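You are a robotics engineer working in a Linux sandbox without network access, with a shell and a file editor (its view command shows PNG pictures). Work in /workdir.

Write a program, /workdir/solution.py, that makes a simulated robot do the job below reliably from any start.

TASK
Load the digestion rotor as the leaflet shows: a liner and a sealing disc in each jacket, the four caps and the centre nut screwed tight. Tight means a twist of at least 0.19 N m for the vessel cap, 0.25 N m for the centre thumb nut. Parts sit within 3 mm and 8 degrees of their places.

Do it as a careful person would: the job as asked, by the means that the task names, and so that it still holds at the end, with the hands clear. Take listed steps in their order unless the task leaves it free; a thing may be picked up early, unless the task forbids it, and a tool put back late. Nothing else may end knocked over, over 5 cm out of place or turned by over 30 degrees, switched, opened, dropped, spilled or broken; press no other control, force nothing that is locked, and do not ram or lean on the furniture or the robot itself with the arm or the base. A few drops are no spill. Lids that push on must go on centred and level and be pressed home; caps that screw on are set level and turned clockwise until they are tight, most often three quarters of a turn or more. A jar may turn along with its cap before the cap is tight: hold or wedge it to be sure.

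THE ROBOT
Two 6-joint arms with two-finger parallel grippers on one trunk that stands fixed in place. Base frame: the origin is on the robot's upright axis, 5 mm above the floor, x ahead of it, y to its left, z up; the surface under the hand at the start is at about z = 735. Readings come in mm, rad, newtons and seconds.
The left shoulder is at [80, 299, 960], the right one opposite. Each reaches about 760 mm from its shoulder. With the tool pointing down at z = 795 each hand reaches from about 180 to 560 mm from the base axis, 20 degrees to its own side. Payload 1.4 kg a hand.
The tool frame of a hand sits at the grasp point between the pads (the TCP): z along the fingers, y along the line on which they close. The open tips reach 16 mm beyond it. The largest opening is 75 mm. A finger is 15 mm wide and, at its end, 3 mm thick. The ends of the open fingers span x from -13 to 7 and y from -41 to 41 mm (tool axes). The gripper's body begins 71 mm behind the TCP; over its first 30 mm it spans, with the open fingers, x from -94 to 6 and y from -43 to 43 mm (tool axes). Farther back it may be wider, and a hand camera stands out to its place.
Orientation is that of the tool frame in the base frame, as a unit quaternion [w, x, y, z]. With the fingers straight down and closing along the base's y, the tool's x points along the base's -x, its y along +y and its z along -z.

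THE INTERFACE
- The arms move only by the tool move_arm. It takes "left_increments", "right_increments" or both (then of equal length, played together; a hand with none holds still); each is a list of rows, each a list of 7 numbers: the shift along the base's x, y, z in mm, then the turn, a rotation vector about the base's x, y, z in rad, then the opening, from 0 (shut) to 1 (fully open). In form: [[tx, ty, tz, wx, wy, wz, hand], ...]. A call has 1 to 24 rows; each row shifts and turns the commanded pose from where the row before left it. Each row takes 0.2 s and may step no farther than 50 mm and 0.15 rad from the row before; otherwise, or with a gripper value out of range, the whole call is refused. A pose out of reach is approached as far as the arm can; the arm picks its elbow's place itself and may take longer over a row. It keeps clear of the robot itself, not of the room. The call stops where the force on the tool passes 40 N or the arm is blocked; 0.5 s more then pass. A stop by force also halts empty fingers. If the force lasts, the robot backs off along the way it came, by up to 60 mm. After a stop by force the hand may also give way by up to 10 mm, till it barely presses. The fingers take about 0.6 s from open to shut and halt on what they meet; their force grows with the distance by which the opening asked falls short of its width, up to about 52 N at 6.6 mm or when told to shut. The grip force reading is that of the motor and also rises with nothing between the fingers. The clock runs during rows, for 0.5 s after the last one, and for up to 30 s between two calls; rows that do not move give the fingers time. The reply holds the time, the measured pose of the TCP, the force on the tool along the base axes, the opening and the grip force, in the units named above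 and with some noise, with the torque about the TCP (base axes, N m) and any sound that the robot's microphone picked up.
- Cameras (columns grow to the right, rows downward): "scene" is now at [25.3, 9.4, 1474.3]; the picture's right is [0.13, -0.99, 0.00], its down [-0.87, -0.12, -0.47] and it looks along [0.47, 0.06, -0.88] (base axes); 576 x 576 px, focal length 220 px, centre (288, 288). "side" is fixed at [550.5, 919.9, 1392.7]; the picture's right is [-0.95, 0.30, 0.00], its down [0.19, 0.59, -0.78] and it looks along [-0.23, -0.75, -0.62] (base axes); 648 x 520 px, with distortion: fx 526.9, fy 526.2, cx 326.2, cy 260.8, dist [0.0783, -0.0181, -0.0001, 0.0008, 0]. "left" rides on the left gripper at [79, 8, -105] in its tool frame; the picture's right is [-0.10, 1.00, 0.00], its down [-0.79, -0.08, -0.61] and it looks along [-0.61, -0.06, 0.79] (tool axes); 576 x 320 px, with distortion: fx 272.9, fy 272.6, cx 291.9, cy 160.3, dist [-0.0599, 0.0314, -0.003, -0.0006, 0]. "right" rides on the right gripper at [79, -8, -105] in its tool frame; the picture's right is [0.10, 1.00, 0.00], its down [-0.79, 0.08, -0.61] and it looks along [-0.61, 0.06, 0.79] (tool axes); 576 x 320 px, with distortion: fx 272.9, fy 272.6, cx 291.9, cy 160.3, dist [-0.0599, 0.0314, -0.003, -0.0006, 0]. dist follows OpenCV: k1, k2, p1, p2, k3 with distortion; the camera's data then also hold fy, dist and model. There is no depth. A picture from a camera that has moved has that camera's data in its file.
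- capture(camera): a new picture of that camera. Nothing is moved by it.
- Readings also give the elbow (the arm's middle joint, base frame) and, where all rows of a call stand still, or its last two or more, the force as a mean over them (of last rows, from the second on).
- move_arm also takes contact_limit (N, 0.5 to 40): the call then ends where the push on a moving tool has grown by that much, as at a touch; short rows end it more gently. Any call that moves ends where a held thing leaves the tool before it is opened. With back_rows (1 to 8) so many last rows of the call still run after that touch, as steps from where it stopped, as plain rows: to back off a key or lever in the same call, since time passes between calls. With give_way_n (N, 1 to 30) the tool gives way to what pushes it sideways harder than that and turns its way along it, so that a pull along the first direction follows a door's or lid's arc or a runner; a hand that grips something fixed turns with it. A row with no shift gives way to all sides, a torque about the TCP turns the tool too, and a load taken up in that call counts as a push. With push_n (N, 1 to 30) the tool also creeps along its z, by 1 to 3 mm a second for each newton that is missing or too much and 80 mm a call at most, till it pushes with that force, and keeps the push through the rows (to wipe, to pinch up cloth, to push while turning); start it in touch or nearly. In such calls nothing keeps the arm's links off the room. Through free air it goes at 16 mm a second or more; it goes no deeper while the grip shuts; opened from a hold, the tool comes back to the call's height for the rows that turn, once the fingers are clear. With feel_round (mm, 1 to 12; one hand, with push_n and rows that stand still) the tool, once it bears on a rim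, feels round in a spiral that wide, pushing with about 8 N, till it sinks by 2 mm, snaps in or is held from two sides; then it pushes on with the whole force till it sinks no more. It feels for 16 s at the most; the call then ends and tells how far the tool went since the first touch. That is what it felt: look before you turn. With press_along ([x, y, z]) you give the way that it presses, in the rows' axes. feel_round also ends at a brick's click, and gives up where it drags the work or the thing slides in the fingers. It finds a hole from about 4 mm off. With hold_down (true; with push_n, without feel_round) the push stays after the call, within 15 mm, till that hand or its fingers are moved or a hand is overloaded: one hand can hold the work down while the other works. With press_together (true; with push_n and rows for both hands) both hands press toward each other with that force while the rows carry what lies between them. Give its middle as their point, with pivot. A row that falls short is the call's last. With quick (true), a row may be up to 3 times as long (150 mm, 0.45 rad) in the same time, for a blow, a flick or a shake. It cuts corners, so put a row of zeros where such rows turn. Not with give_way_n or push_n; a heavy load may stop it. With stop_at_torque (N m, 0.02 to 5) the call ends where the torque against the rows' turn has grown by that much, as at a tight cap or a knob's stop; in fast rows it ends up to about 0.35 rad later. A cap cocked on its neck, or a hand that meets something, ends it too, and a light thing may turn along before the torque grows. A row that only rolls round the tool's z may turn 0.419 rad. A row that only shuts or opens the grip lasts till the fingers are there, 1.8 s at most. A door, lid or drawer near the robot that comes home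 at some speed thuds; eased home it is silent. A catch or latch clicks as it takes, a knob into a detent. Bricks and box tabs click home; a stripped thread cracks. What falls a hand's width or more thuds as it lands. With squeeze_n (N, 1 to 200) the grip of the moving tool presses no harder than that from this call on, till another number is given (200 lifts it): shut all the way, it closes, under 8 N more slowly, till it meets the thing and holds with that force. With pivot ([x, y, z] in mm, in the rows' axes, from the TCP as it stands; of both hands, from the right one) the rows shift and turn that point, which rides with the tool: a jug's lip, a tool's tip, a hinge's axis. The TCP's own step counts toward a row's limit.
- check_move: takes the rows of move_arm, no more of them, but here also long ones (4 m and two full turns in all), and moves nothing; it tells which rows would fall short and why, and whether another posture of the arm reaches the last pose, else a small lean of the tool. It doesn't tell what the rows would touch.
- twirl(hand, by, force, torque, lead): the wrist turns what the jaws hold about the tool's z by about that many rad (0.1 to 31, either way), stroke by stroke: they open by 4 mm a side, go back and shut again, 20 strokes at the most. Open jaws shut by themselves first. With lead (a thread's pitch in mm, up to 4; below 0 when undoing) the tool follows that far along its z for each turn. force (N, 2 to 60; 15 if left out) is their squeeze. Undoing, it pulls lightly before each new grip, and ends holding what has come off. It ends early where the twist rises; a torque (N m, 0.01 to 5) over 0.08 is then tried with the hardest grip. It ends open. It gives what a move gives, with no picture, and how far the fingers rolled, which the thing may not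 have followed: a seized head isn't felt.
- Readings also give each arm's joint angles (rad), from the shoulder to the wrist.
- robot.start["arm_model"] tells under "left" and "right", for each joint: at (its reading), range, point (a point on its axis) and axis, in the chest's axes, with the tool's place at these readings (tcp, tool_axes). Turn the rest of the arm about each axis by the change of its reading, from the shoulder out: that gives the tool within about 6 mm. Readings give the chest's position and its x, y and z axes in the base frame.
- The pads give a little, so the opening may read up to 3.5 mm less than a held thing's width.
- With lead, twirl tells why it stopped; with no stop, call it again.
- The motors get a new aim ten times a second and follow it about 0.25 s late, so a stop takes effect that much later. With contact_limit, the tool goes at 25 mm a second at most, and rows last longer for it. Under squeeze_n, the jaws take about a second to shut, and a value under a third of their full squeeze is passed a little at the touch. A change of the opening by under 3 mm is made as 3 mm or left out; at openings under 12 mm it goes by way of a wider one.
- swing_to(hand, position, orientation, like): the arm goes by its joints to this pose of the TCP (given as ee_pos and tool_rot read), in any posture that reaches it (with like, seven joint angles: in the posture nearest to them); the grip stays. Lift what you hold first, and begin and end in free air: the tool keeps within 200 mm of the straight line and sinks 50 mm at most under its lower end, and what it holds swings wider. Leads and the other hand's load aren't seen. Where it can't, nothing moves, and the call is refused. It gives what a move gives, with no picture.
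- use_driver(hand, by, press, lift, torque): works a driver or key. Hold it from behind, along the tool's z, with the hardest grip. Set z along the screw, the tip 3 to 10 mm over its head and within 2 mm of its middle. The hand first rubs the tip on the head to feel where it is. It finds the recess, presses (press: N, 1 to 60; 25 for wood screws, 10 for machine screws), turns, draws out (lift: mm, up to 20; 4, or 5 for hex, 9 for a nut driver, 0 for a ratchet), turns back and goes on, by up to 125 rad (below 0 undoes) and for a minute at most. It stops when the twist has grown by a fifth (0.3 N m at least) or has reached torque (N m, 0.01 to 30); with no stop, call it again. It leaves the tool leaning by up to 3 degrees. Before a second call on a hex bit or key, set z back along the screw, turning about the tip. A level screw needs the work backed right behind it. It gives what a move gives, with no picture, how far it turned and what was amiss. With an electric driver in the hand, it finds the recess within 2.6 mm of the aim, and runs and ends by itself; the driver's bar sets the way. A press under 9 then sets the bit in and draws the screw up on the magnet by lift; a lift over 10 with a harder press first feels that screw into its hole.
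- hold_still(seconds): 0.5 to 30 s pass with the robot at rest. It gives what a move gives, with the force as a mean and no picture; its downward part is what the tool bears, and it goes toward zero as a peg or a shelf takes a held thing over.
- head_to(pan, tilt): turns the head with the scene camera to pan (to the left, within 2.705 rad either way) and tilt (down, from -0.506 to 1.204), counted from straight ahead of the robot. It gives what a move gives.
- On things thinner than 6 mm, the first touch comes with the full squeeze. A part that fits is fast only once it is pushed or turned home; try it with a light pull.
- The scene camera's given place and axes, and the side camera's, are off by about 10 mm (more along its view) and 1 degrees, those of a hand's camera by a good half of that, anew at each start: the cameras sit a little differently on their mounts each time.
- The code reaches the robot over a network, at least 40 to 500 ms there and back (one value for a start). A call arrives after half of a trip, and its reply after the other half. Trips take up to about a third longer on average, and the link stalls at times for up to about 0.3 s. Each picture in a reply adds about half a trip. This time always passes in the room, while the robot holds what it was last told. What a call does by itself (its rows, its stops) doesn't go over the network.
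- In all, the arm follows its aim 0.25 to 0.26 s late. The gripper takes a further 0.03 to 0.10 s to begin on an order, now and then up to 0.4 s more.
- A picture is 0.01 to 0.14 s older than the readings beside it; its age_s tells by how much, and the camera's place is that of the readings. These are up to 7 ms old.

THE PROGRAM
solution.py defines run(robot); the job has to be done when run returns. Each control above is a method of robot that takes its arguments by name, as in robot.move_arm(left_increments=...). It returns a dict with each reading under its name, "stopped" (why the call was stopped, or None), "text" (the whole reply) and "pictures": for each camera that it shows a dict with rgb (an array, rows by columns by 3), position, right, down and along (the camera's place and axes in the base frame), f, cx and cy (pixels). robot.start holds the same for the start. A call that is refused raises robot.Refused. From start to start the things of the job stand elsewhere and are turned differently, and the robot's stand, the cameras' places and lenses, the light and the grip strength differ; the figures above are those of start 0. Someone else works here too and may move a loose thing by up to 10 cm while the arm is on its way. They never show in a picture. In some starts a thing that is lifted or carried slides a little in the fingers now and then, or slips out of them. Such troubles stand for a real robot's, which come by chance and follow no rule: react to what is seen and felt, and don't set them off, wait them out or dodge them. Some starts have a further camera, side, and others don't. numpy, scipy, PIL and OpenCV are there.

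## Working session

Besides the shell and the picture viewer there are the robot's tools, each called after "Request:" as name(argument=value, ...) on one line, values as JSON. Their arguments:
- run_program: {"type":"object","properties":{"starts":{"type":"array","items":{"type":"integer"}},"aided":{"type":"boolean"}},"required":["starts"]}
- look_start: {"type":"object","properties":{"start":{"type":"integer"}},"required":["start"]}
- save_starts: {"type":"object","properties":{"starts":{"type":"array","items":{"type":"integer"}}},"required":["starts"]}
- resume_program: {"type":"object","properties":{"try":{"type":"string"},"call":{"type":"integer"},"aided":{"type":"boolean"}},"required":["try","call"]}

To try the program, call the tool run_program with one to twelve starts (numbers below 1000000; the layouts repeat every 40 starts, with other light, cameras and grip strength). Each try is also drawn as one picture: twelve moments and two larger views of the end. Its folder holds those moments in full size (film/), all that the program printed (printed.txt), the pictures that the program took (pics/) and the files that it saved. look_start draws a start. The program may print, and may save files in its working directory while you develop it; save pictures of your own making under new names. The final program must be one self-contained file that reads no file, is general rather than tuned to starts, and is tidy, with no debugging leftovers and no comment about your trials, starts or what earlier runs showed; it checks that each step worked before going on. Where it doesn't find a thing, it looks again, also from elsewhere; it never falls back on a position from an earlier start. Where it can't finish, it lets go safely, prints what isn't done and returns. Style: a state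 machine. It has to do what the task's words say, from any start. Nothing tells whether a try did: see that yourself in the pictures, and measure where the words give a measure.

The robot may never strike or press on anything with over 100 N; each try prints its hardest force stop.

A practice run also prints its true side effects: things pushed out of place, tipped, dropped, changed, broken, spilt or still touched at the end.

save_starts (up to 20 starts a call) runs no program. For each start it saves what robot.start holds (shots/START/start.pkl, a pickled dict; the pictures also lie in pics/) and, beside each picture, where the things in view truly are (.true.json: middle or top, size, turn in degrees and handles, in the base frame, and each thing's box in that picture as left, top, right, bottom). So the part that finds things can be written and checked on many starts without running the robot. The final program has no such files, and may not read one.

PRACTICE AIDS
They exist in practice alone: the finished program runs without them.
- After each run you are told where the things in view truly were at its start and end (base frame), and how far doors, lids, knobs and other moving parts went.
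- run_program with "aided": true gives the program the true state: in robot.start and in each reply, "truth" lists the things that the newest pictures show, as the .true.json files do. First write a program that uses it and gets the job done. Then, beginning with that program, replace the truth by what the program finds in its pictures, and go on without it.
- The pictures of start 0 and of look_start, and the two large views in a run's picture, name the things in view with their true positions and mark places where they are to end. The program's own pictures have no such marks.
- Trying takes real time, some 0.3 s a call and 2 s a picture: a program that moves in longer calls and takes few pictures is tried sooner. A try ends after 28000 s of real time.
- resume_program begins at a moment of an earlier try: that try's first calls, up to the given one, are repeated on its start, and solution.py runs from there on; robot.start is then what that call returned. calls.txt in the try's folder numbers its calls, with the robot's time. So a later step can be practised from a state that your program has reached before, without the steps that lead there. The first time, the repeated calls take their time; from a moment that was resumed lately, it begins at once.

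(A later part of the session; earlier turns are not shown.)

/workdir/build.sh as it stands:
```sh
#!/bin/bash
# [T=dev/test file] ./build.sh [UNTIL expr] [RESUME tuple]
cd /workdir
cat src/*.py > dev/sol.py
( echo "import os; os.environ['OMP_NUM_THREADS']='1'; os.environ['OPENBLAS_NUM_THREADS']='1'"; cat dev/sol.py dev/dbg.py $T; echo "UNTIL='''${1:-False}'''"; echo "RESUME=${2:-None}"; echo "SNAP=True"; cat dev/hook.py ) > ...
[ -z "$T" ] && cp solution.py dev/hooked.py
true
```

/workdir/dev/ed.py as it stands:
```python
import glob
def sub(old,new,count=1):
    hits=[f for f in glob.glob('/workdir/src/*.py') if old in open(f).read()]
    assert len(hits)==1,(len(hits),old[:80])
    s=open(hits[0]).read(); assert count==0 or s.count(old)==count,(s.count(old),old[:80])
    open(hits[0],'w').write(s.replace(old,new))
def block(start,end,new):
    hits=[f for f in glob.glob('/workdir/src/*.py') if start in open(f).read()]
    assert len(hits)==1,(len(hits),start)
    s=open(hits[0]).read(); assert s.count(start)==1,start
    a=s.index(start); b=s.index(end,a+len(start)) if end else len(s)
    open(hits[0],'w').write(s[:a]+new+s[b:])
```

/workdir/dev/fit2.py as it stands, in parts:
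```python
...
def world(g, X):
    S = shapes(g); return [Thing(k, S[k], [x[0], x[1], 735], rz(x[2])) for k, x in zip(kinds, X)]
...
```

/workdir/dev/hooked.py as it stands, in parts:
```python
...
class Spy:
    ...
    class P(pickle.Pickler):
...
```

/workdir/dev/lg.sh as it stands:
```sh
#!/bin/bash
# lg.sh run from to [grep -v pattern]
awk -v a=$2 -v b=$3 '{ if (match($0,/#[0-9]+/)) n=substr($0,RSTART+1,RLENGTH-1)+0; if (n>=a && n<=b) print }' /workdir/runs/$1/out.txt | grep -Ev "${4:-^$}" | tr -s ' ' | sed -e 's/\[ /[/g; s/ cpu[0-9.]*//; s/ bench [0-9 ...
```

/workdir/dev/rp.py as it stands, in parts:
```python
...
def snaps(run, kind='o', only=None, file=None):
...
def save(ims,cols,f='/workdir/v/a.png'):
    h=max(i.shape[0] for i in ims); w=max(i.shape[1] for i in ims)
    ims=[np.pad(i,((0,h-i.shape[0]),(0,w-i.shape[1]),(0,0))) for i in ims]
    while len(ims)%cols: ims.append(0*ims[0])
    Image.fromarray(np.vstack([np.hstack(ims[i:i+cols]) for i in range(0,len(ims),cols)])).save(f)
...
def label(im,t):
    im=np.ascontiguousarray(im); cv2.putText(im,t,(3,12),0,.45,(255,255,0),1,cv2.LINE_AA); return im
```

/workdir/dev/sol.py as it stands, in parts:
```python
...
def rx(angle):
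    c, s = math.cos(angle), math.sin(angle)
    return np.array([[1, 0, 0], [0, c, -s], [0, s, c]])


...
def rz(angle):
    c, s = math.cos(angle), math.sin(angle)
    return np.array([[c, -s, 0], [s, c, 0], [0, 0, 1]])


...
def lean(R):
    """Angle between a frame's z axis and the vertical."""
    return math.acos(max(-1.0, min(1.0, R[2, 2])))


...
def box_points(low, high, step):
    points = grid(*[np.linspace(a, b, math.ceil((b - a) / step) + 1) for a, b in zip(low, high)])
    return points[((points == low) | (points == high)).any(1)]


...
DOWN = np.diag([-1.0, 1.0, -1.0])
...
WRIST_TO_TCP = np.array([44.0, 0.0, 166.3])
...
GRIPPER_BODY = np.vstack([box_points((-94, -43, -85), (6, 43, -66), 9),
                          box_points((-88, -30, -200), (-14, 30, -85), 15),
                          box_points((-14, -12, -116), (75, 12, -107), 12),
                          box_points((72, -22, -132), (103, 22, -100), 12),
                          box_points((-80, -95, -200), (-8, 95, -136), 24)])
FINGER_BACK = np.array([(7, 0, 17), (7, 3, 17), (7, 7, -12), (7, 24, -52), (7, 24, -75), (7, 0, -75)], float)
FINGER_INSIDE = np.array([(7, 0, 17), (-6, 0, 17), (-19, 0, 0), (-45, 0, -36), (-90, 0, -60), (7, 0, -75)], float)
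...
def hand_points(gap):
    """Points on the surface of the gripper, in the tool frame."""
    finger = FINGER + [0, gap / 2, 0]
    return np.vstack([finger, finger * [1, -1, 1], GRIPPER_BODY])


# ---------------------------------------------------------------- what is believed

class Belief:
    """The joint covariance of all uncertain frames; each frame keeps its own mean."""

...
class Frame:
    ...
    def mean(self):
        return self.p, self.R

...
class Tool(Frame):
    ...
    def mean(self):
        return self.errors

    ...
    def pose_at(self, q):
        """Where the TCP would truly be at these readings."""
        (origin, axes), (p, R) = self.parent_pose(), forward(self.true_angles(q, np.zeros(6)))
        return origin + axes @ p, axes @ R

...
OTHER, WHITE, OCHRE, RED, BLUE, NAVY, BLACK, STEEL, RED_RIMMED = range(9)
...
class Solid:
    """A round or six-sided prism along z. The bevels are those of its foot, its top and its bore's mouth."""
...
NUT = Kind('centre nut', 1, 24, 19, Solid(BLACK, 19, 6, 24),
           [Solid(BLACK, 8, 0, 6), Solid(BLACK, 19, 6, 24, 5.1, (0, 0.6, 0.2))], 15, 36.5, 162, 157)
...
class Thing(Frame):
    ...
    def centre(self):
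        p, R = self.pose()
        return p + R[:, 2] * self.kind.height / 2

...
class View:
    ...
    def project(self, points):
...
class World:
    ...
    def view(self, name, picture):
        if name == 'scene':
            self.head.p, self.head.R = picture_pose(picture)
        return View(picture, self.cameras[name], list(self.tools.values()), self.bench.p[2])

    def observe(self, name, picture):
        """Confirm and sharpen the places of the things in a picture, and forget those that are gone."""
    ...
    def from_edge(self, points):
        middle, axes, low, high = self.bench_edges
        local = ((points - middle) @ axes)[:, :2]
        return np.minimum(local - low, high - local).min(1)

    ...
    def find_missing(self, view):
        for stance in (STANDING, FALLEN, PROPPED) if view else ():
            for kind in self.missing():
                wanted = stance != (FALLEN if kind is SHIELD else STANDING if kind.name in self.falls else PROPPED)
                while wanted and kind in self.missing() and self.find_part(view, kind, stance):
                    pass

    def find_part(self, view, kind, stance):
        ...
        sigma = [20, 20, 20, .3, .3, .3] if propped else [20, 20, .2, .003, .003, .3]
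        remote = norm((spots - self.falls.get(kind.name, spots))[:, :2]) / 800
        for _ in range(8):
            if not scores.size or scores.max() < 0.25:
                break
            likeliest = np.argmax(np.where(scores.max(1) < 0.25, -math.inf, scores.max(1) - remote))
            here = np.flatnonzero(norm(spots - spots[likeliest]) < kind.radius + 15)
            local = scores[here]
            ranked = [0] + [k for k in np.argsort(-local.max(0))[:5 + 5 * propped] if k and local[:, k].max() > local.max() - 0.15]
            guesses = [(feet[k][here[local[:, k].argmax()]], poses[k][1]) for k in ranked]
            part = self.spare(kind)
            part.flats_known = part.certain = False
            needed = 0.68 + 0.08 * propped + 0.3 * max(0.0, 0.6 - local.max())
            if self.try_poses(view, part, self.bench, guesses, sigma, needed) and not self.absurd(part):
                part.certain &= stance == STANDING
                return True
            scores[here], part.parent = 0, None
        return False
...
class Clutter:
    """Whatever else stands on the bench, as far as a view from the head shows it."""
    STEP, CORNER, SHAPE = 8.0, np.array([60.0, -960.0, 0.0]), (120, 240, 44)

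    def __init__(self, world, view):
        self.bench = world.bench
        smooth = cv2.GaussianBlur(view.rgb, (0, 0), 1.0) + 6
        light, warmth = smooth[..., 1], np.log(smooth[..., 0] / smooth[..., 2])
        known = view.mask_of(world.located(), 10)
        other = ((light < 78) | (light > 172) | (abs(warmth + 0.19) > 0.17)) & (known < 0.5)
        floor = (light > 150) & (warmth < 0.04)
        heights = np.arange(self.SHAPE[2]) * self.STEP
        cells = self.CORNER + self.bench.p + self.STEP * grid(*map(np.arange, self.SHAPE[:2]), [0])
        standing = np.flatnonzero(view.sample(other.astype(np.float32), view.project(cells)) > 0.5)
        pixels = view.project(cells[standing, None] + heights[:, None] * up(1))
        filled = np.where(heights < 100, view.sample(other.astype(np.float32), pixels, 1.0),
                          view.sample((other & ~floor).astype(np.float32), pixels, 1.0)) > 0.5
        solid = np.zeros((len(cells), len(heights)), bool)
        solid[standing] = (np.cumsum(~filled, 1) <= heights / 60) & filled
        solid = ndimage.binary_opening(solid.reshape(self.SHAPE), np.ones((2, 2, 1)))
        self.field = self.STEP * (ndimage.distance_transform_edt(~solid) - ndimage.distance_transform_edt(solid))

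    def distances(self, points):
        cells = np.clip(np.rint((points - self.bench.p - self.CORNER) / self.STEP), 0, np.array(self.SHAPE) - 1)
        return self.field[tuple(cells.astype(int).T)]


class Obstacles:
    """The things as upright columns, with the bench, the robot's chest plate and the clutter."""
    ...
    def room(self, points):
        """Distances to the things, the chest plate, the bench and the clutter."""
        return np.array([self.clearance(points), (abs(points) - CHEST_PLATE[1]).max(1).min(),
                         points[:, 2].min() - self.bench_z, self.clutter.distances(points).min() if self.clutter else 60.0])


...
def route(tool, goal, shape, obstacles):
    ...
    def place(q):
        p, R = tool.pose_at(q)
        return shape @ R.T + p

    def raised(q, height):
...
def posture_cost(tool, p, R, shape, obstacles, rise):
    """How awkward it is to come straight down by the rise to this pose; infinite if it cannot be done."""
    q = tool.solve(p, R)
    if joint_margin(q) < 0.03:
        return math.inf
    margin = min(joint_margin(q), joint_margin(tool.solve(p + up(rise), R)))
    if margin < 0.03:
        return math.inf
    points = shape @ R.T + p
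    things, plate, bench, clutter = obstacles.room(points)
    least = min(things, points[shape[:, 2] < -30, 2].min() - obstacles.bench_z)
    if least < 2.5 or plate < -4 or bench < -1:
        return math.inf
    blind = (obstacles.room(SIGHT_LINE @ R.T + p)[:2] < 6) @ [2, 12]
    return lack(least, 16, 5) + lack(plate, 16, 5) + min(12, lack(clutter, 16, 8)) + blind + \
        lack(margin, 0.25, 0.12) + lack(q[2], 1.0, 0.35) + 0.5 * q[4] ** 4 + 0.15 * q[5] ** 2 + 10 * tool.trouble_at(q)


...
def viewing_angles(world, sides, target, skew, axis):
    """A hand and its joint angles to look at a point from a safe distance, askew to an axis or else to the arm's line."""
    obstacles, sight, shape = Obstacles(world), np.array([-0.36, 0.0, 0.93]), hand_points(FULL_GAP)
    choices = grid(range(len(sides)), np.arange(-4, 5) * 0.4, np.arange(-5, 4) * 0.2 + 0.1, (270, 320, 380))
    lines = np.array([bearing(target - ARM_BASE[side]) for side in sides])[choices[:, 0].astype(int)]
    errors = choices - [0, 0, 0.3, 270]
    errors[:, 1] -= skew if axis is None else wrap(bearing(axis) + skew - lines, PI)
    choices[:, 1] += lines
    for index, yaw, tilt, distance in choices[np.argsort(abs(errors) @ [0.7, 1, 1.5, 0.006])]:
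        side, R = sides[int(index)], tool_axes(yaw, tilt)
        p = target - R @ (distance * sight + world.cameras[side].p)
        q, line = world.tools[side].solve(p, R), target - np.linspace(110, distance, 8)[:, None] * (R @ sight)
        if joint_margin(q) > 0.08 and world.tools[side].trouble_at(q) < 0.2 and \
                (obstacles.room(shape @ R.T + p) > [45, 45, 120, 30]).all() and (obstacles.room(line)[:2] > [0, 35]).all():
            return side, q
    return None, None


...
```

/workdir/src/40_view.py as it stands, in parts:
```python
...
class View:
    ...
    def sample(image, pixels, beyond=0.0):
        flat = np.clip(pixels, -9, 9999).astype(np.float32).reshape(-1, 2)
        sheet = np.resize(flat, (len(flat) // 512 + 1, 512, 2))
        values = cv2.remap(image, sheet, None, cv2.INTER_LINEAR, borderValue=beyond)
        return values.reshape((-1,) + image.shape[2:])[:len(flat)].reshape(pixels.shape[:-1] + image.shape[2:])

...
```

View /workdir/v/a.png

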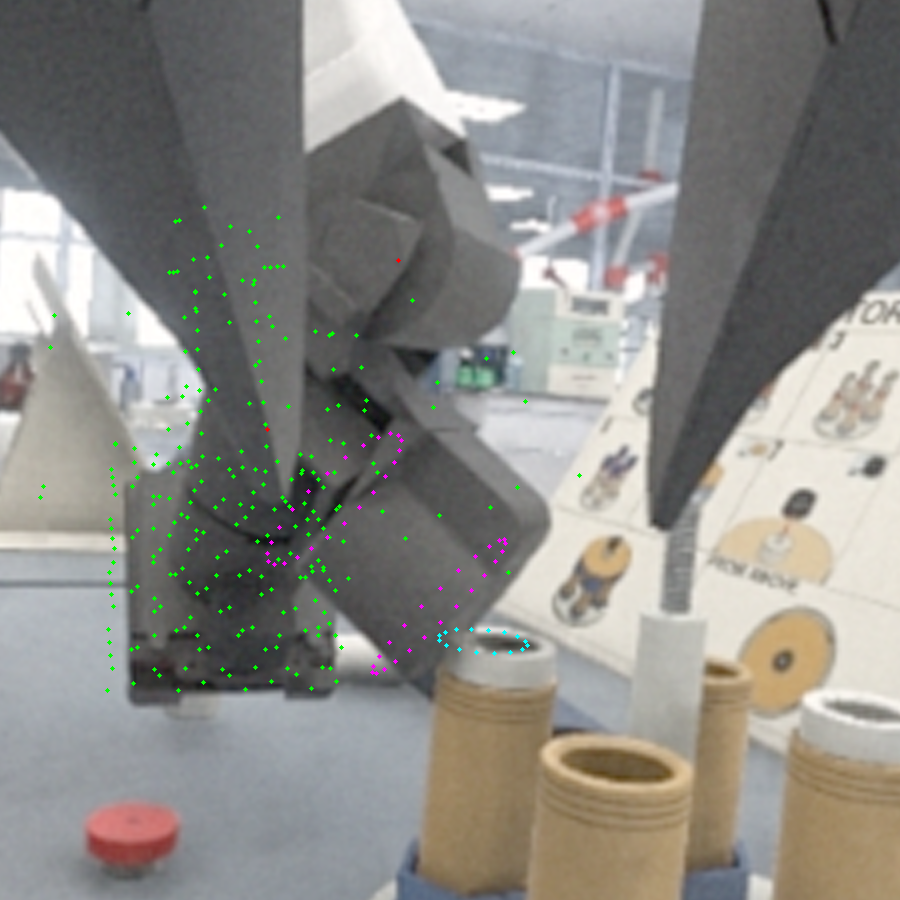

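```bash
cd /workdir && cat > dev/x.py <<'EOF'
from ed import *
sub('''FINGER_BACK = ''','''WRIST_MOTOR = box_points((35, -30, -30), (100, 30, 45), 16)
FINGER_BACK = ''')
sub('''    return np.vstack([finger, finger * [1, -1, 1], GRIPPER_BODY])
''','''    return np.vstack([finger, finger * [1, -1, 1], GRIPPER_BODY])


def with_wrist(shape, q):
    """Points in the tool frame, and those on the motor that stands out from the wrist."""
    return np.vstack([shape, WRIST_MOTOR @ (rx(q[4]) @ rz(q[5]) @ DOWN) - WRIST_TO_TCP])
''')
sub('''        return shape @ R.T + p
''','''        return with_wrist(shape, q) @ R.T + p
''')
sub('''    points = shape @ R.T + p
    things, plate''','''    shape = with_wrist(shape, q)
    points = shape @ R.T + p
    things, plate''')
sub('''(obstacles.room(shape @ R.T + p) > [45''','''(obstacles.room(with_wrist(shape, q) @ R.T + p) > [45''')
EOF
cd dev && python x.py && cd .. && ./build.sh && cd dev && cat > f3.py <<'EOF'
from rp import *
n,j,e=next(snaps('043_start167','s',[1013]))
W=j.world; t=W.tools['left']; q=np.array([1.37,.74,1.59,1.45,-.09,.1])
for qq in (q,t.q):
    p,R=t.pose_at(qq); P=with_wrist(hand_points(75),qq)@R.T+p; print(Obstacles(W).room(P), P[-len(WRIST_MOTOR):].mean(0))
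for run,k,side,q in (('041_start45',356,'left',[-.59,.74,1.89,1.16,.58,-.66]),('043_start165',892,'right',[.70,.75,1.69,1.19,-.33,.54]),('041_start46',573,'left',[-.74,.9,1.56,1.14,.28,-.49]),('041_start44',474,'left',[-.55,.9,1.55,1.26,.32,-.38])):
    try:
        n,j,e=list(snaps(run,'s',range(k-8,k+1)))[-1]
    except Exception as x: print(run,x); continue
    W=j.world; t=W.tools[side]; q=np.array(q); p,R=t.pose_at(q); print(run,Obstacles(W).room(with_wrist(hand_points(35),q)@R.T+p),Obstacles(W).room(hand_points(35)@R.T+p))
EOF
python f3.py; cp ../runs/043_start167/v1018.jpg ../v/a.jpg
```

```text
[ 60.   67.3 118.6  93. ] [135.9 726.1 932.5]
[ 60.   76.8 149.5  79. ] [167.9 721.8 995.8]
041_start45 [ -3.   70.7  53.2 113. ] [ 36.9  70.7  53.2 113. ]
043_start165 [ -9.5  78.6  57.3 175. ] [ 34.7  78.6  57.3 175. ]
041_start46 [ -3.8  83.4  29.  123. ] [ 19.1  83.4  29.  123. ]
041_start44 [ -7.3 119.9  33.8 113. ] [ 28.3 119.9  33.8 113. ]
```

View /workdir/v/a.jpg

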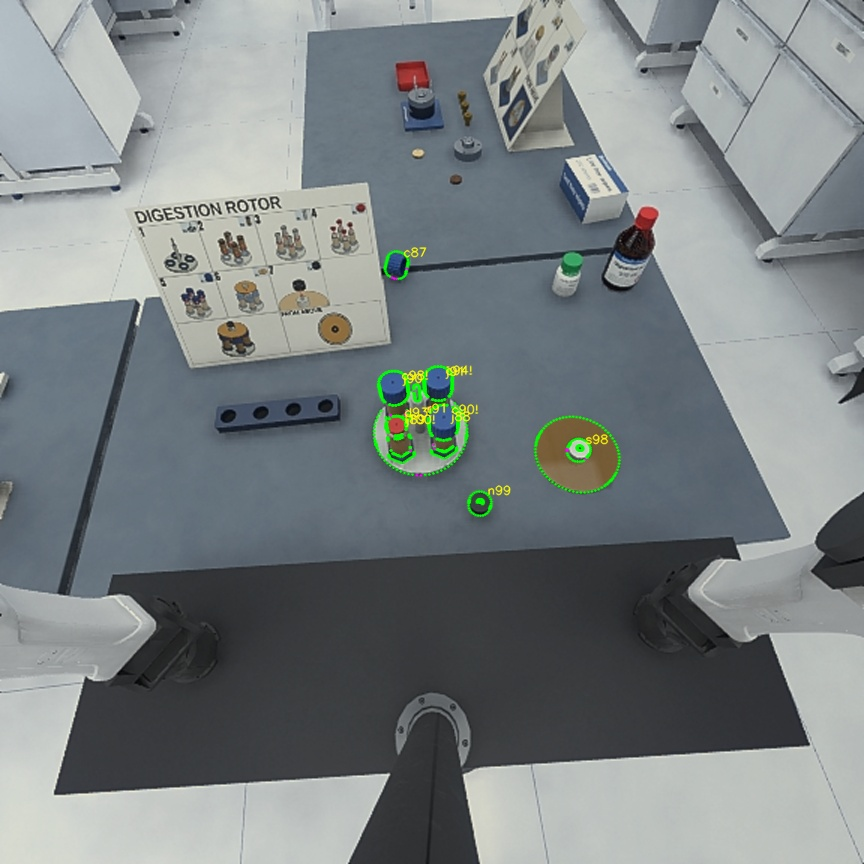

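```bash
cd /workdir && sed -n 75,145p src/30_things.py; cat dev/r1.py; cd dev; cat > f4.py <<'EOF'
from rp import *
ims=[]
for run,ns,pos in (('043_start165',[875,881,903,915,918,923],None),('043_start169',None,None)):
    if not ns: continue
    for n,j,(name,pic,a,k,tr) in snaps(run,'o',ns):
        W=j.world; v=W.view(name,pic); P=np.array([363,-123,758.]) if n<890 else np.array([335,-80,758.])
        c=v.project(P).astype(int); im=np.pad(pic['rgb'],((60,60),(60,60),(0,0)))[c[1]:c[1]+120,c[0]:c[0]+120][::-1,::-1]
        ims.append(cv2.resize((255*(im/255.)**.55).astype(np.uint8),None,fx=3.5,fy=3.5,interpolation=cv2.INTER_CUBIC))
save(ims,3)
EOF
python f4.py
```

```text
Kind = namedtuple('Kind', 'name count height radius body solids grip width entry seat lying', defaults=(PI / 2,))
ROTOR = Kind('rotor', 1, 162, 88, ROTOR_SOLIDS[0], ROTOR_SOLIDS, 0, 0, 0, 0)
JACKET = Kind('jacket', 4, 80, 20, Solid(OCHRE, 19, 0, 80),
              [Solid(OCHRE, 17.7, 0, 17.8, six_sided=True), Solid(OCHRE, 18.75, 17.8, 80, 14.6, (0, 0, 1.2))],
              70, 36.5, 32, 16)
LINER = Kind('liner', 4, 72, 17.3, Solid(WHITE, 14.8, 0, 72),
             [Solid(WHITE, 14.55, 0, 62, 11.45, (0.6, 0, 0)), Solid(WHITE, 17.3, 62, 72, 11.45, (0, 0.2, 1.4)),
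              Solid(WHITE, 11.5, 0, 4)], 68, 33, 96, 34, 1.52)
DISC = Kind('sealing disc', 4, 18, 16.5, Solid(RED_RIMMED, 16.5, 9.5, 18),
            [Solid(WHITE, 11.3, 0, 9.5, 0, (1.4, 0, 0)), Solid(RED, 16.5, 9.5, 18, 0, (0, 0.6, 0))],
            17, 31.7, 106, 96.5, 0.98)
CAP = Kind('cap', 4, 38, 24.5, Solid(BLUE, 24, 0, 38),
           [Solid(BLUE, 24.35, 0, 38, 18.5, (1.4, 1.9, 0)), Solid(BLUE, 20, 31, 37.9)], 31, 47.5, 114.5, 94)
SHIELD = Kind('shield', 1, 24, 76, Solid(OCHRE, 76, 0, 6),
              [Solid(OCHRE, 76, 0, 6.2, 0, (0, 0.5, 0)), Solid(WHITE, 19.1, 6.2, 24.2, 5.25, (0, 0.7, 0.4))],
              16, 37.2, 162, 125)
NUT = Kind('centre nut', 1, 24, 19, Solid(BLACK, 19, 6, 24),
           [Solid(BLACK, 8, 0, 6), Solid(BLACK, 19, 6, 24, 5.1, (0, 0.6, 0.2))], 15, 36.5, 162, 157)
LEAFLET_ORDER = (JACKET, LINER, DISC, CAP, SHIELD, NUT)


class Thing(Frame):
    """The rotor or a part. Its parent is the bench, the thing that it sits on or the tool that holds it."""

    def __init__(self, belief, kind):
        super().__init__(belief, None, np.zeros(3), EYE, np.zeros(6))
        self.kind = kind
        self.support = 0.0      # share of its outline that the last picture of it confirmed
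        self.seen_in = None     # the last picture that confirmed it
        self.certain = False    # seen too well to be something else
        self.flats_known = False

    def centre(self):
        p, R = self.pose()
        return p + R[:, 2] * self.kind.height / 2

    def bound(self):
        return math.hypot(self.kind.radius, self.kind.height / 2) + 1

    def rides_on(self, base):
        return self is base or isinstance(self.parent, Thing) and self.parent.rides_on(base)

    def upright(self):
        return lean(self.pose()[1]) < 0.3

    def lying(self):
        return abs(self.pose()[1][2, 2]) < 0.7

    def perched(self):
        """Whether a loose part stands on the rotor or on its load."""
        return self.upright() and self.p[2] > 14


def cast(things, eye, rays):
    """For each ray the distance, colour and face of what it meets first."""
    nearest, colour, face = np.full(len(rays), np.inf), np.full(len(rays), OTHER), np.full(len(rays), END)
    for thing in things:
        offset = thing.centre() - eye
        close = np.flatnonzero(offset @ offset - (rays @ offset) ** 2 < thing.bound() ** 2)
        if not len(close):
            continue
        p, R = thing.pose()
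        local_eye, local_rays = (eye - p) @ R, rays[close] @ R
        for solid in thing.kind.solids:
            distance, met = solid.hit(local_eye, local_rays)
            first = distance < nearest[close]
            index = close[first]
            nearest[index], colour[index], face[index] = distance[first], solid.colour, met[first]
    return nearest, colour, face


from rp import *
ims=[]
for run,ns in eval(sys.argv[1]):
  for n,j,(name,pic,a,k,truth) in snaps(run,'o',ns):
    W=j.world; p=j.plan.part; c=p.centre() if p.parent else p.centre()+W.bench.p; v=W.observe(name,pic)
    ims.append(label(raw(W,v,c),'%s %d %.2f'%(run[-2:],n,p.support)))
save(ims,6)
```

View /workdir/v/a.png

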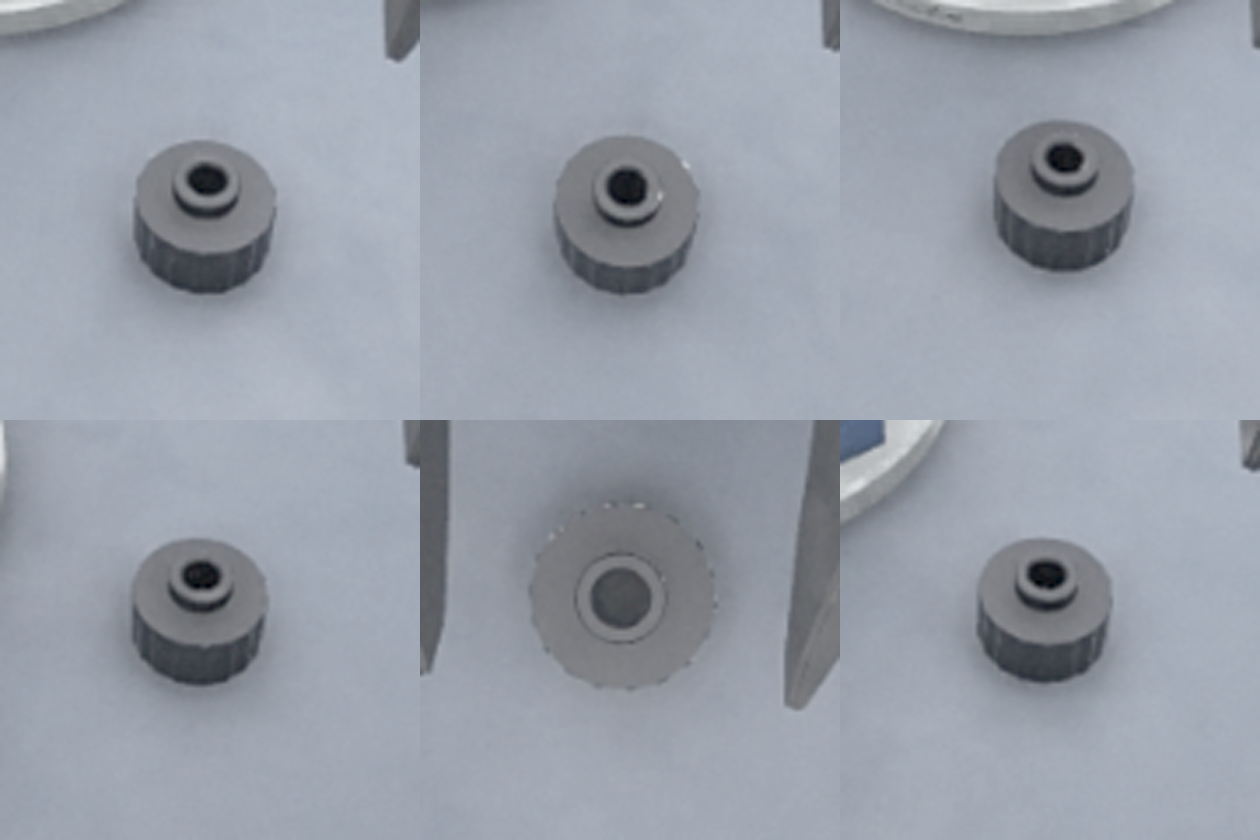

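```bash
cd /workdir && cat > dev/x.py <<'EOF'
from ed import *
sub('''            ranked = [0] + [k for k in np.argsort(-local.max(0))[:5 + 5 * propped] if k and local[:, k].max() > local.max() - 0.15]
''','''            ranked = [k for k in np.argsort(-local.max(0))[:5 + 5 * propped] if k > 1 and local[:, k].max() > local.max() - 0.15]
            ranked = [0, 1][:len(poses)] + ranked
''')
sub('''[Solid(BLACK, 8, 0, 6), ''','''[Solid(BLACK, 8, 0, 6, 5.1), ''')
sub('''        standing = np.flatnonzero(view.sample(other.astype(np.float32), view.project(cells)) > 0.5)
''','''        unknown = (view.sample(0 * known, view.project(cells), 1.0) > 0.5) & (world.from_edge(cells) < -40)
        standing = np.flatnonzero(unknown | (view.sample(other.astype(np.float32), view.project(cells)) > 0.5))
''')
sub('''"""Whatever else stands on the bench, as far as a view from the head shows it."""''','''"""Whatever else stands about, as far as a view from the head shows it, and what it does not show beyond the bench."""''')
EOF
cd dev && python x.py && cd .. && ./build.sh && sed -n 1,110p src/40_view.py && cd dev && cat > f5.py <<'EOF'
from rp import *
np.set_printoptions(precision=0,suppress=True)
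for run,ns in (('043_start165',[873,875,877,881,901,903,905,907,909,915,918,923,1143,1145,1147]),('043_start169',range(912,1012))):
    for n,j,(name,pic,a,k,tr) in snaps(run,'o',ns):
        W=j.world
        for t in W.parts:
            if t.kind is NUT: t.parent=None
        W.dismissed=[]
        v=W.observe(name,pic); W.find_missing(v)
        print(run,n,name,[(t.centre(),round(np.degrees(lean(t.R))),round(t.support,2),t.certain) for t in W.parts if t.kind is NUT and t.parent])
EOF
python f5.py
```

```text
# ---------------------------------------------------------------- pictures

def ramp(value, low, high):
    return np.clip((value - low) / (high - low), 0, 1)


def picture_pose(picture):
    axes = np.array([picture['right'], picture['down'], picture['along']]).T
    return np.array(picture['position'], float), Rotation.from_matrix(axes).as_matrix()


class View:
    """A picture with its lens, its camera's frame, and how well each pixel matches each colour."""

    def __init__(self, picture, camera, tools, bench_z):
        self.camera = camera
        self.raw = np.asarray(picture['rgb'])
        self.height, self.width = self.raw.shape[:2]
        self.focal = np.array([picture['f'], picture.get('fy', picture['f'])])
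        self.middle = np.array([picture['cx'], picture['cy']]) - 0.5
        self.distortion = np.array(picture.get('dist', np.zeros(5)), float)
        self.eye, self.axes = camera.pose()
        self.tools = tools
        self.mask_robot()
        self.rgb = self.balanced(bench_z)
        self.likeness = self.classify(cv2.GaussianBlur(self.rgb, (0, 0), 0.6))

    def project(self, points):
        local = (points - self.eye) @ self.axes
        depth = np.maximum(local[..., 2], 1e-3)
        x, y = np.clip(local[..., 0] / depth, -20, 20), np.clip(local[..., 1] / depth, -20, 20)
        k1, k2, p1, p2, k3 = self.distortion
        r2 = np.minimum(x * x + y * y, 2.0)
        gain = 1 + r2 * (k1 + r2 * (k2 + r2 * k3)) + 2 * p1 * y + 2 * p2 * x
        return np.stack([x * gain + p2 * r2, y * gain + p1 * r2], -1) * self.focal + self.middle

    def rays(self, pixels):
        level = (np.asarray(pixels, float).reshape(-1, 1, 2) - self.middle) / self.focal
        level = cv2.undistortPoints(level, EYE, self.distortion).reshape(-1, 2)
        return unit(np.c_[level, np.ones(len(level))] @ self.axes.T)

    @staticmethod
    def sample(image, pixels, beyond=0.0):
        flat = np.clip(pixels, -9, 9999).astype(np.float32).reshape(-1, 2)
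        sheet = np.resize(flat, (len(flat) // 512 + 1, 512, 2))
        values = cv2.remap(image, sheet, None, cv2.INTER_LINEAR, borderValue=beyond)
        return values.reshape((-1,) + image.shape[2:])[:len(flat)].reshape(pixels.shape[:-1] + image.shape[2:])

    def mm_per_pixel(self, points):
        return norm(points - self.eye) / self.focal[0]

    def paint(self, mask, points, hull=True):
        points = points[(points - self.eye) @ self.axes[:, 2] > 15]
        if len(points) > 2:
            pixels = self.project(points).round().astype(np.int32)
            cv2.fillPoly(mask, [cv2.convexHull(pixels) if hull else pixels], 1.0)

    def mask_robot(self):
        """Mark where the robot hides the bench (hidden) and where it hides a held part (covered)."""
        hidden, covered = np.zeros((2, self.height, self.width), np.float32)
        self.paint(hidden, box_points(*CHEST_PLATE, 40) + [10, 0, 0])
        dark = cv2.blur(self.raw[..., 1], (3, 3)) < 0.7 * np.median(np.r_[self.raw[hidden == 0, 1], 110])
        hidden = cv2.morphologyEx(hidden * dark, cv2.MORPH_OPEN, np.ones((17, 17)))
        for tool in self.tools:
            p, R = tool.pose()
            for sign in (1, -1):
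                back, inside = [(face + [0, tool.gap / 2, 0]) * [1, sign, 1] @ R.T + p
                                for face in (FINGER_BACK, FINGER_INSIDE)]
                if tool is self.camera.parent:
                    self.paint(covered, back, False)
                    self.paint(hidden, inside, False)
                else:
                    self.paint(hidden, np.vstack([back, inside]))
            if tool is self.camera.parent:
                self.paint(covered, box_points((-20, -45, -90), (7, 45, -58), 20) @ R.T + p)
                continue
            self.paint(hidden, GRIPPER_BODY @ R.T + p)
            joints = link_ends(tool.q) + ARM_BASE[tool.side]
            ball = 48 * unit(box_points((-1, -1, -1), (1, 1, 1), 1))
            for a, b in zip(joints, joints[1:]):
                self.paint(hidden, np.vstack([ball + a + (b - a) * share for share in np.linspace(0, 1, 5)]))
        self.covered = cv2.dilate(covered, np.ones((3, 3)))
        self.hidden = cv2.dilate(np.maximum(hidden, covered), np.ones((7, 7)))
        for mask in (self.covered, self.hidden):
            mask[:4], mask[-4:], mask[:, :4], mask[:, -4:] = 1, 1, 1, 1

    def balanced(self, bench_z):
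        """The picture with its brightness and colour cast set by the bench top."""
        rgb, bench = self.raw.astype(np.float32), np.array([100, 112, 122], np.float32)
        pixels = grid(np.arange(6, self.width, 6), np.arange(6, self.height, 6))
        rays = self.rays(pixels)
        spots = self.eye + rays * ((bench_z - self.eye[2]) / np.minimum(rays[:, 2], -1e-3))[:, None]
        colours = self.sample(rgb, pixels) + 1
        blueness = np.log(colours[:, 2] / colours[:, 0])
        plain = (abs(spots[:, 0] - 480) < 320) & (abs(spots[:, 1]) < 750) & (abs(blueness - 0.2) < 0.17) & \
                (colours[:, 1] > 45) & (colours[:, 1] < 185) & (self.sample(self.hidden, pixels) < 0.5)
        if plain.sum() < 40:
            return rgb
        level = np.percentile(colours[plain, 1], 40)
        tint = np.median(colours[plain] / colours[plain, 1:2], 0)
        return rgb * (np.clip(bench / bench[1] / tint, 0.88, 1.14) * np.clip(108 / level, 0.6, 1.8)).astype(np.float32)

    @staticmethod
    def classify(rgb):
        red, green, blue = np.log(rgb + 6).transpose(2, 0, 1)
        warmth, redness, light = red - blue, red - green, rgb[..., 1]
        grey = ramp(warmth, -0.17, -0.09) * ramp(warmth, 0.30, 0.18)
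        reddish = ramp(redness - 0.62 * warmth, -0.03, 0.08)
        likeness = {WHITE: grey * ramp(light, 70, 115),
                    OCHRE: ramp(warmth, 0.22, 0.45) * ramp(redness, 0.03, 0.12) * (1 - reddish),
043_start165 873 scene [(array([ 360., -123.,  759.]), 0, 1.0, False)]
043_start165 875 right [(array([ 364., -122.,  757.]), 180, 1.0, False)]
043_start165 877 right [(array([ 362., -121.,  757.]), 180, 1.0, False)]
043_start165 881 right [(array([ 363., -122.,  757.]), 180, 1.0, False)]
043_start165 901 scene [(array([341., -80., 759.]), 0, 1.0, False)]
043_start165 903 right [(array([344., -78., 758.]), 180, 1.0, False)]
043_start165 905 right [(array([343., -79., 759.]), 180, 1.0, False)]
043_start165 907 right [(array([343., -79., 759.]), 180, 1.0, False)]
043_start165 909 scene [(array([341., -80., 759.]), 0, 1.0, False)]
043_start165 915 right [(array([343., -80., 758.]), 180, 1.0, False)]
043_start165 918 right [(array([343., -81., 759.]), 0, 0.72, False)]
043_start165 923 right [(array([341., -80., 761.]), 180, 1.0, False)]
043_start165 1143 scene [(array([311., -97., 767.]), 90, 0.99, False)]
043_start165 1145 scene [(array([318., -96., 760.]), 0, 1.0, False)]
043_start165 1147 right [(array([319., -96., 761.]), 180, 1.0, False)]
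043_start169 912 scene [(array([314.,  -6., 763.]), 90, 0.94, False)]
043_start169 914 scene [(array([314.,  -6., 763.]), 90, 0.92, False)]
043_start169 917 right []
043_start169 919 right [(array([316.,  -7., 764.]), 143, 0.83, False)]
043_start169 921 right []
043_start169 923 scene [(array([314.,  -6., 763.]), 90, 0.93, False)]
043_start169 926 right [(array([ 150., -103.,  774.]), 136, 0.91, False)]
043_start169 928 right []
043_start169 930 scene [(array([314.,  -6., 763.]), 90, 0.93, False)]
043_start169 932 right []
043_start169 934 scene [(array([314.,  -6., 763.]), 90, 0.9, False)]
043_start169 937 right [(array([ 149., -103.,  774.]), 135, 0.89, False)]
043_start169 942 left []
043_start169 945 scene [(array([314.,  -6., 763.]), 90, 0.93, False)]
043_start169 947 right []
043_start169 949 scene [(array([314.,  -6., 763.]), 90, 0.92, False)]
043_start169 952 right [(array([321.,  -8., 757.]), 40, 0.81, False)]
043_start169 954 right [(array([319.,  -2., 757.]), 142, 0.9, False)]
043_start169 956 right [(array([318.,  -6., 763.]), 90, 0.81, False)]
043_start169 957 scene [(array([314.,  -6., 763.]), 90, 0.93, False)]
043_start169 961 left [(array([316.,  -9., 764.]), 142, 0.93, False)]
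043_start169 965 left []
043_start169 967 left []
043_start169 968 scene [(array([ 376., -148.,  763.]), 90, 0.71, False)]
043_start169 973 right [(array([307.,  -5., 762.]), 154, 0.85, False)]
043_start169 977 right [(array([302., -11., 756.]), 180, 0.94, False)]
043_start169 979 right [(array([302., -10., 755.]), 180, 0.95, False)]
043_start169 980 scene []
043_start169 985 left [(array([302., -12., 755.]), 180, 0.96, False)]
043_start169 989 left [(array([301., -10., 756.]), 180, 0.96, False)]
043_start169 991 left [(array([301.,  -9., 758.]), 180, 0.96, False)]
043_start169 992 scene [(array([ 387., -152.,  763.]), 90, 0.71, False)]
043_start169 994 left [(array([301., -10., 756.]), 180, 0.95, False)]
043_start169 995 scene [(array([ 378., -192.,  770.]), 39, 0.77, False)]
043_start169 998 scene [(array([301., -10., 756.]), 180, 0.99, False)]
043_start169 1000 left [(array([301., -11., 756.]), 180, 0.95, False)]
043_start169 1002 left [(array([301., -10., 758.]), 180, 0.96, False)]
043_start169 1004 scene [(array([302., -10., 755.]), 180, 0.96, False)]
043_start169 1005 scene [(array([302., -11., 755.]), 180, 0.98, False)]
043_start169 1008 right [(array([301., -11., 756.]), 180, 0.88, False)]
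043_start169 1010 right []
043_start169 1011 scene [(array([302., -10., 755.]), 180, 0.97, False)]
```

```bash
cd /workdir && dev/lg.sh 043_start169 909 1135 '^     #' | cut -c1-170 | grep -v "found missing" | awk 'NR<110'; cd dev; cat > f4.py <<'EOF'
from rp import *
ims=[]
for run,ns in (('043_start169',[917,919,921,952,954,956,961,977,994,1008,1010,1011]),):
    for n,j,(name,pic,a,k,tr) in snaps(run,'o',ns):
        W=j.world; v=W.view(name,pic); P=np.array([310,-8,758.])
        c=np.clip(v.project(P).astype(int),0,[575,575 if name=='scene' else 319]); im=np.pad(pic['rgb'],((60,60),(60,60),(0,0)))[c[1]:c[1]+120,c[0]:c[0]+120][::-1,::-1]
        ims.append(label(cv2.resize((255*(im/255.)**.55).astype(np.uint8),None,fx=2.5,fy=2.5,interpolation=cv2.INTER_CUBIC),str(n)))
save(ims,6)
EOF
python f4.py
```

```text
 | heard: thud
A move did not go through: TESTDROP the held thing centre nut
== #909 t1591 w2292 recover centre nut 17 [209.1 -91.1 924.2] right cost 12.0 tilt -0.60 yaw 2.62 
== #911 t1595 w2294 choose
 #912 look scene rotor [413.8 12.5] -1.664 r87 s97 j72 j86
== #912 t1595 w2295 search centre nut 17 [209.1 -91.1 924.2] right cost 12.0 tilt -0.60 yaw 2.62 
 #914 look scene rotor [413.7 12.5] -1.665 r90 s97 j74 j86
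 found centre nut[305. 1. 19.] s0.93 lean90 missing []
 #917 look right rotor [413.7 12.5] -1.667 r75 s89 j60 j74 n66
 found centre nut[301. -6. 19.] s0.72 lean90 missing []
 #919 look right rotor [414. 12.4] -1.658 r83 s96 j75 j79 j75 !n[301. -7.]
 found centre nut[306. -22. 37.] s0.79 lean132 missing []
 #921 look right rotor [414. 12.7] -1.662 r77 s85 j65 j73 !n[306. -22.]
 #923 look scene rotor [413.9 12.6] -1.662 r89 s96 j72 j90
 found centre nut[324. -21. 19.] s0.81 lean90 missing []
 #926 look right rotor [413.4 12.6] -1.665 r85 s95 j77 j80 n52
 found centre nut[331. -16. 19.] s0.79 lean90 missing []
 #928 look right rotor [413.4 12.6] -1.668 r81 s93 j81 j60 !n[331. -16.]
 #930 look scene rotor [413.6 12.5] -1.667 r88 s97 j73 j84
 found centre nut[314. 10. 19.] s0.76 lean90 missing []
 #932 look right rotor [413.7 12.6] -1.658 r84 s91 j72 j81 j76 !n[314. 10.]
 #934 look scene rotor [413.8 12.6] -1.659 r89 s96 j73 j94
 found centre nut[325. -21. 19.] s0.82 lean90 missing []
 #937 look right rotor [413.5 12.5] -1.662 r85 s96 j75 j82 !n[325. -21.]
 found centre nut[131. -99. 28.] s0.91 lean134 missing []
 #942 look left rotor [413.5 12.5] -1.662 !n[131. -99.] GONE n
 #945 look scene rotor [413.7 12.5] -1.662 r89 s97 j70 j92
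 found centre nut[331. -7. 19.] s0.84 lean90 missing []
 #947 look right rotor [413.7 12.4] -1.657 r86 s98 j74 j79 j80 !n[331. -7.]
 #949 look scene rotor [413.7 12.5] -1.658 r89 s97 j72 j91
 found centre nut[327. -3. 19.] s0.73 lean90 missing []
 #952 look right rotor [413.5 12.4] -1.662 r74 s89 j59 j69 n50
 FLIPPED
 #954 look right rotor [413.5 12.2] -1.661 r83 s97 j84 j75
 found centre nut[312. -23. 19.] s0.75 lean90 missing []
 #956 look right rotor [413.6 12.1] -1.660 r86 s91 j74 j81 n85
== #956 t1724 w2400 choose
 #957 look scene rotor [413.8 12.3] -1.659 r82 s97 j68 n66
== #957 t1724 w2424 drag centre nut 17 [311.6 -22.7 763.3] left cost 26.0 tilt 0.55 yaw -1.27 [272.9 31.1 782.3]
 #961 look left rotor [414. 12.3] -1.662 r58 s53 j51 n51 !j[-39. -39.]
 #965 look left rotor [413.9 12.3] -1.664 r64 j57 !n[307. -18.] !j[39. -39.]
 #967 look left rotor [414.6 12.6] -1.663 r62 s58 j55 !j[-39. -39.] !n[307. -18.]
== #967 t1764 w2452 choose
 #968 look scene rotor [414.3 12.7] -1.662 r100 s100
== #968 t1764 w2479 drag centre nut 17 [307.3 -18.3 763.3] right cost 29.5 tilt 0.45 yaw 1.61 [287.8 -62.3 782.3]
 #973 look right rotor [413.6 12.4] -1.656 r73 s87 j70 j71 !n[307. -18.]
 #977 look right rotor [414. 12.1] -1.656 r73 j62 j56 !n[305. -24.]
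 #979 look right rotor [413.1 12.6] -1.654 r75 s87 j72 j68 !n[305. -24.]
== #979 t1806 w2508 choose
 #980 look scene rotor [413.5 12.6] -1.654 r100 s100
== #980 t1806 w2528 drag centre nut 17 [305. -23.9 763.3] left cost 33.5 tilt 0.50 yaw -1.30 [266. 30. 782.3]
 #985 look left rotor [413.5 12.6] -1.658 r62 j55 j52 !n[305. -24.] !s[0. -0.]
 #989 look left rotor [413.4 12.5] -1.662 r66 j61 !n[301. -20.] !j[39. -39.]
 #991 look left rotor [414. 12.9] -1.661 r63 s58 j56 !j[-39. -39.] !n[301. -20.]
== #991 t1848 w2554 choose
 #992 look scene rotor [414. 12.8] -1.661 r100 s100
== #992 t1848 w2562 approach centre nut 17 [300.7 -19.6 763.3] left cost 16.8 tilt -0.10 yaw -1.87 [310. 165. 744.3]
 #994 look left rotor [413.6 12.5] -1.661 r67 !j[39. -39.] !n[301. -20.]
== #994 t1858 w2570 choose
 #995 look scene rotor [413.9 12.4] -1.662 r100 s100
== #995 t1858 w2572 search centre nut 17 [300.7 -19.6 19. ] left cost 16.8 tilt -0.10 yaw -1.87 [310. 165. 744.3]
 #998 look scene rotor [413.9 12.2] -1.663 r91 s96 j73 j90
 found centre nut[300. -10. -0.] s0.95 lean0 missing []
 #1000 look left rotor [413.8 12.1] -1.660 r86 s93 j81 j83 !n[300. -10.]
 found centre nut[289. 9. 19.] s0.82 lean90 missing []
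 #1002 look left rotor [413.9 12.2] -1.659 r83 s90 j69 j97 j80 n74
 #1004 look scene rotor [413.8 12.2] -1.661 r90 s96 j70 j92 n84
== #1004 t1882 w2589 choose
 #1005 look scene rotor [413.8 12.2] -1.662 r90 s96 j71 j91 n87
== #1005 t1882 w2597 approach centre nut 17 [286.6 3.9 763.4] right cost 20.8 tilt -0.10 yaw 2.18 [400. -165. 744.4]
 #1008 look right rotor [413.2 12.2] -1.662 r80 j62 !n[287. 4.]
 found centre nut[139. -57. 35.] s0.89 lean135 missing []
 #1010 look right rotor [413.2 12.2] -1.662
== #1010 t1901 w2610 choose
 #1011 look scene rotor [413.5 12.1] -1.662 r88 s95 j71
== #1011 t1901 w2611 search centre nut 17 [138.9 -56.9 34.7] right cost 20.8 tilt -0.10 yaw 2.18 [400. -165. 744.4]
 #1014 look scene rotor [413.6 12.1] -1.663 r90 s96 j71 j92
 found centre nut[280. -13. 19.] s0.88 lean90 missing []
 #1017 look right rotor [413.9 11.4] -1.657 r82 s96 j92 j79 n57
 #1020 look scene rotor [413.8 12. ] -1.659 r90 s96 j72 j92
 found centre nut[298. 9. 19.] s0.76 lean90 missing []
 #1022 look right rotor [413.9 12. ] -1.656 r84 s95 j82 j79 j67 !n[298. 9.]
 #1024 look scene rotor [413.8 12.2] -1.658 r90 s96 j70 j90
 found centre nut[285. 3. 19.] s0.84 lean90 missing []
 #1026 look right rotor [413.7 12.1] -1.660 r85 s81 j73 j93 j76 !n[285. 3.]
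 found centre nut[297. -33. 19.] s0.75 lean90 missing []
 #1028 look right rotor [412.8 11.9] -1.665 r88 s96 j73 j89 n50
 found centre nut[313. -29. 19.] s0.85 lean90 missing []
 #1030 look right rotor [413. 12.1] -1.661 r87 s92 j78 j91 j83 !n[313. -29.]
 #1032 look scene rotor [413.4 12.2] -1.662 r91 s96 j73 j91
 #1034 look right rotor [413.4 12.1] -1.662 r79 s92 j65 j76
 #1036 look right rotor [413.6 11.8] -1.661 r86 s93 j80 j79
 #1038 look right rotor [413.6 11.7] -1.663 r71
 #1042 look left rotor [413.6 11.7] -1.663
 #1046 look right rotor [413.6 11.8] -1.660 r86 s97 j73 j67
 #1049 look left rotor [413.7 12. ] -1.663 r91 s97 j80 j74
 #1051 look left rotor [413.6 12.1] -1.662 r93 s97
 #1053 look left rotor [413.7 12.4] -1.661 r94
 found centre nut[293. 12. 19.] s0.75 lean90 missing []
 #1055 look left rotor [413.4 12.3] -1.664 r92 s96 j83 n64
 #1057 look left rotor [413.4 12.3] -1.664
 #1059 look left rotor [413.4 12.3] -1.664
 found centre nut[145. 106. 37.] s0.96 lean121 missing []
 #1061 look left rotor [413.6 12.4] -1.660 r92
 #1063 look left rotor [413.7 12.4] -1.660
 #1065 look left rotor [413.7 12.4] -1.660
 #1067 look left rotor [413.7 12.3] -1.658 r95
 #1072 look right rotor [413.7 12.3] -1.658
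 #1075 look right rotor [413.7 12.3] -1.658
```

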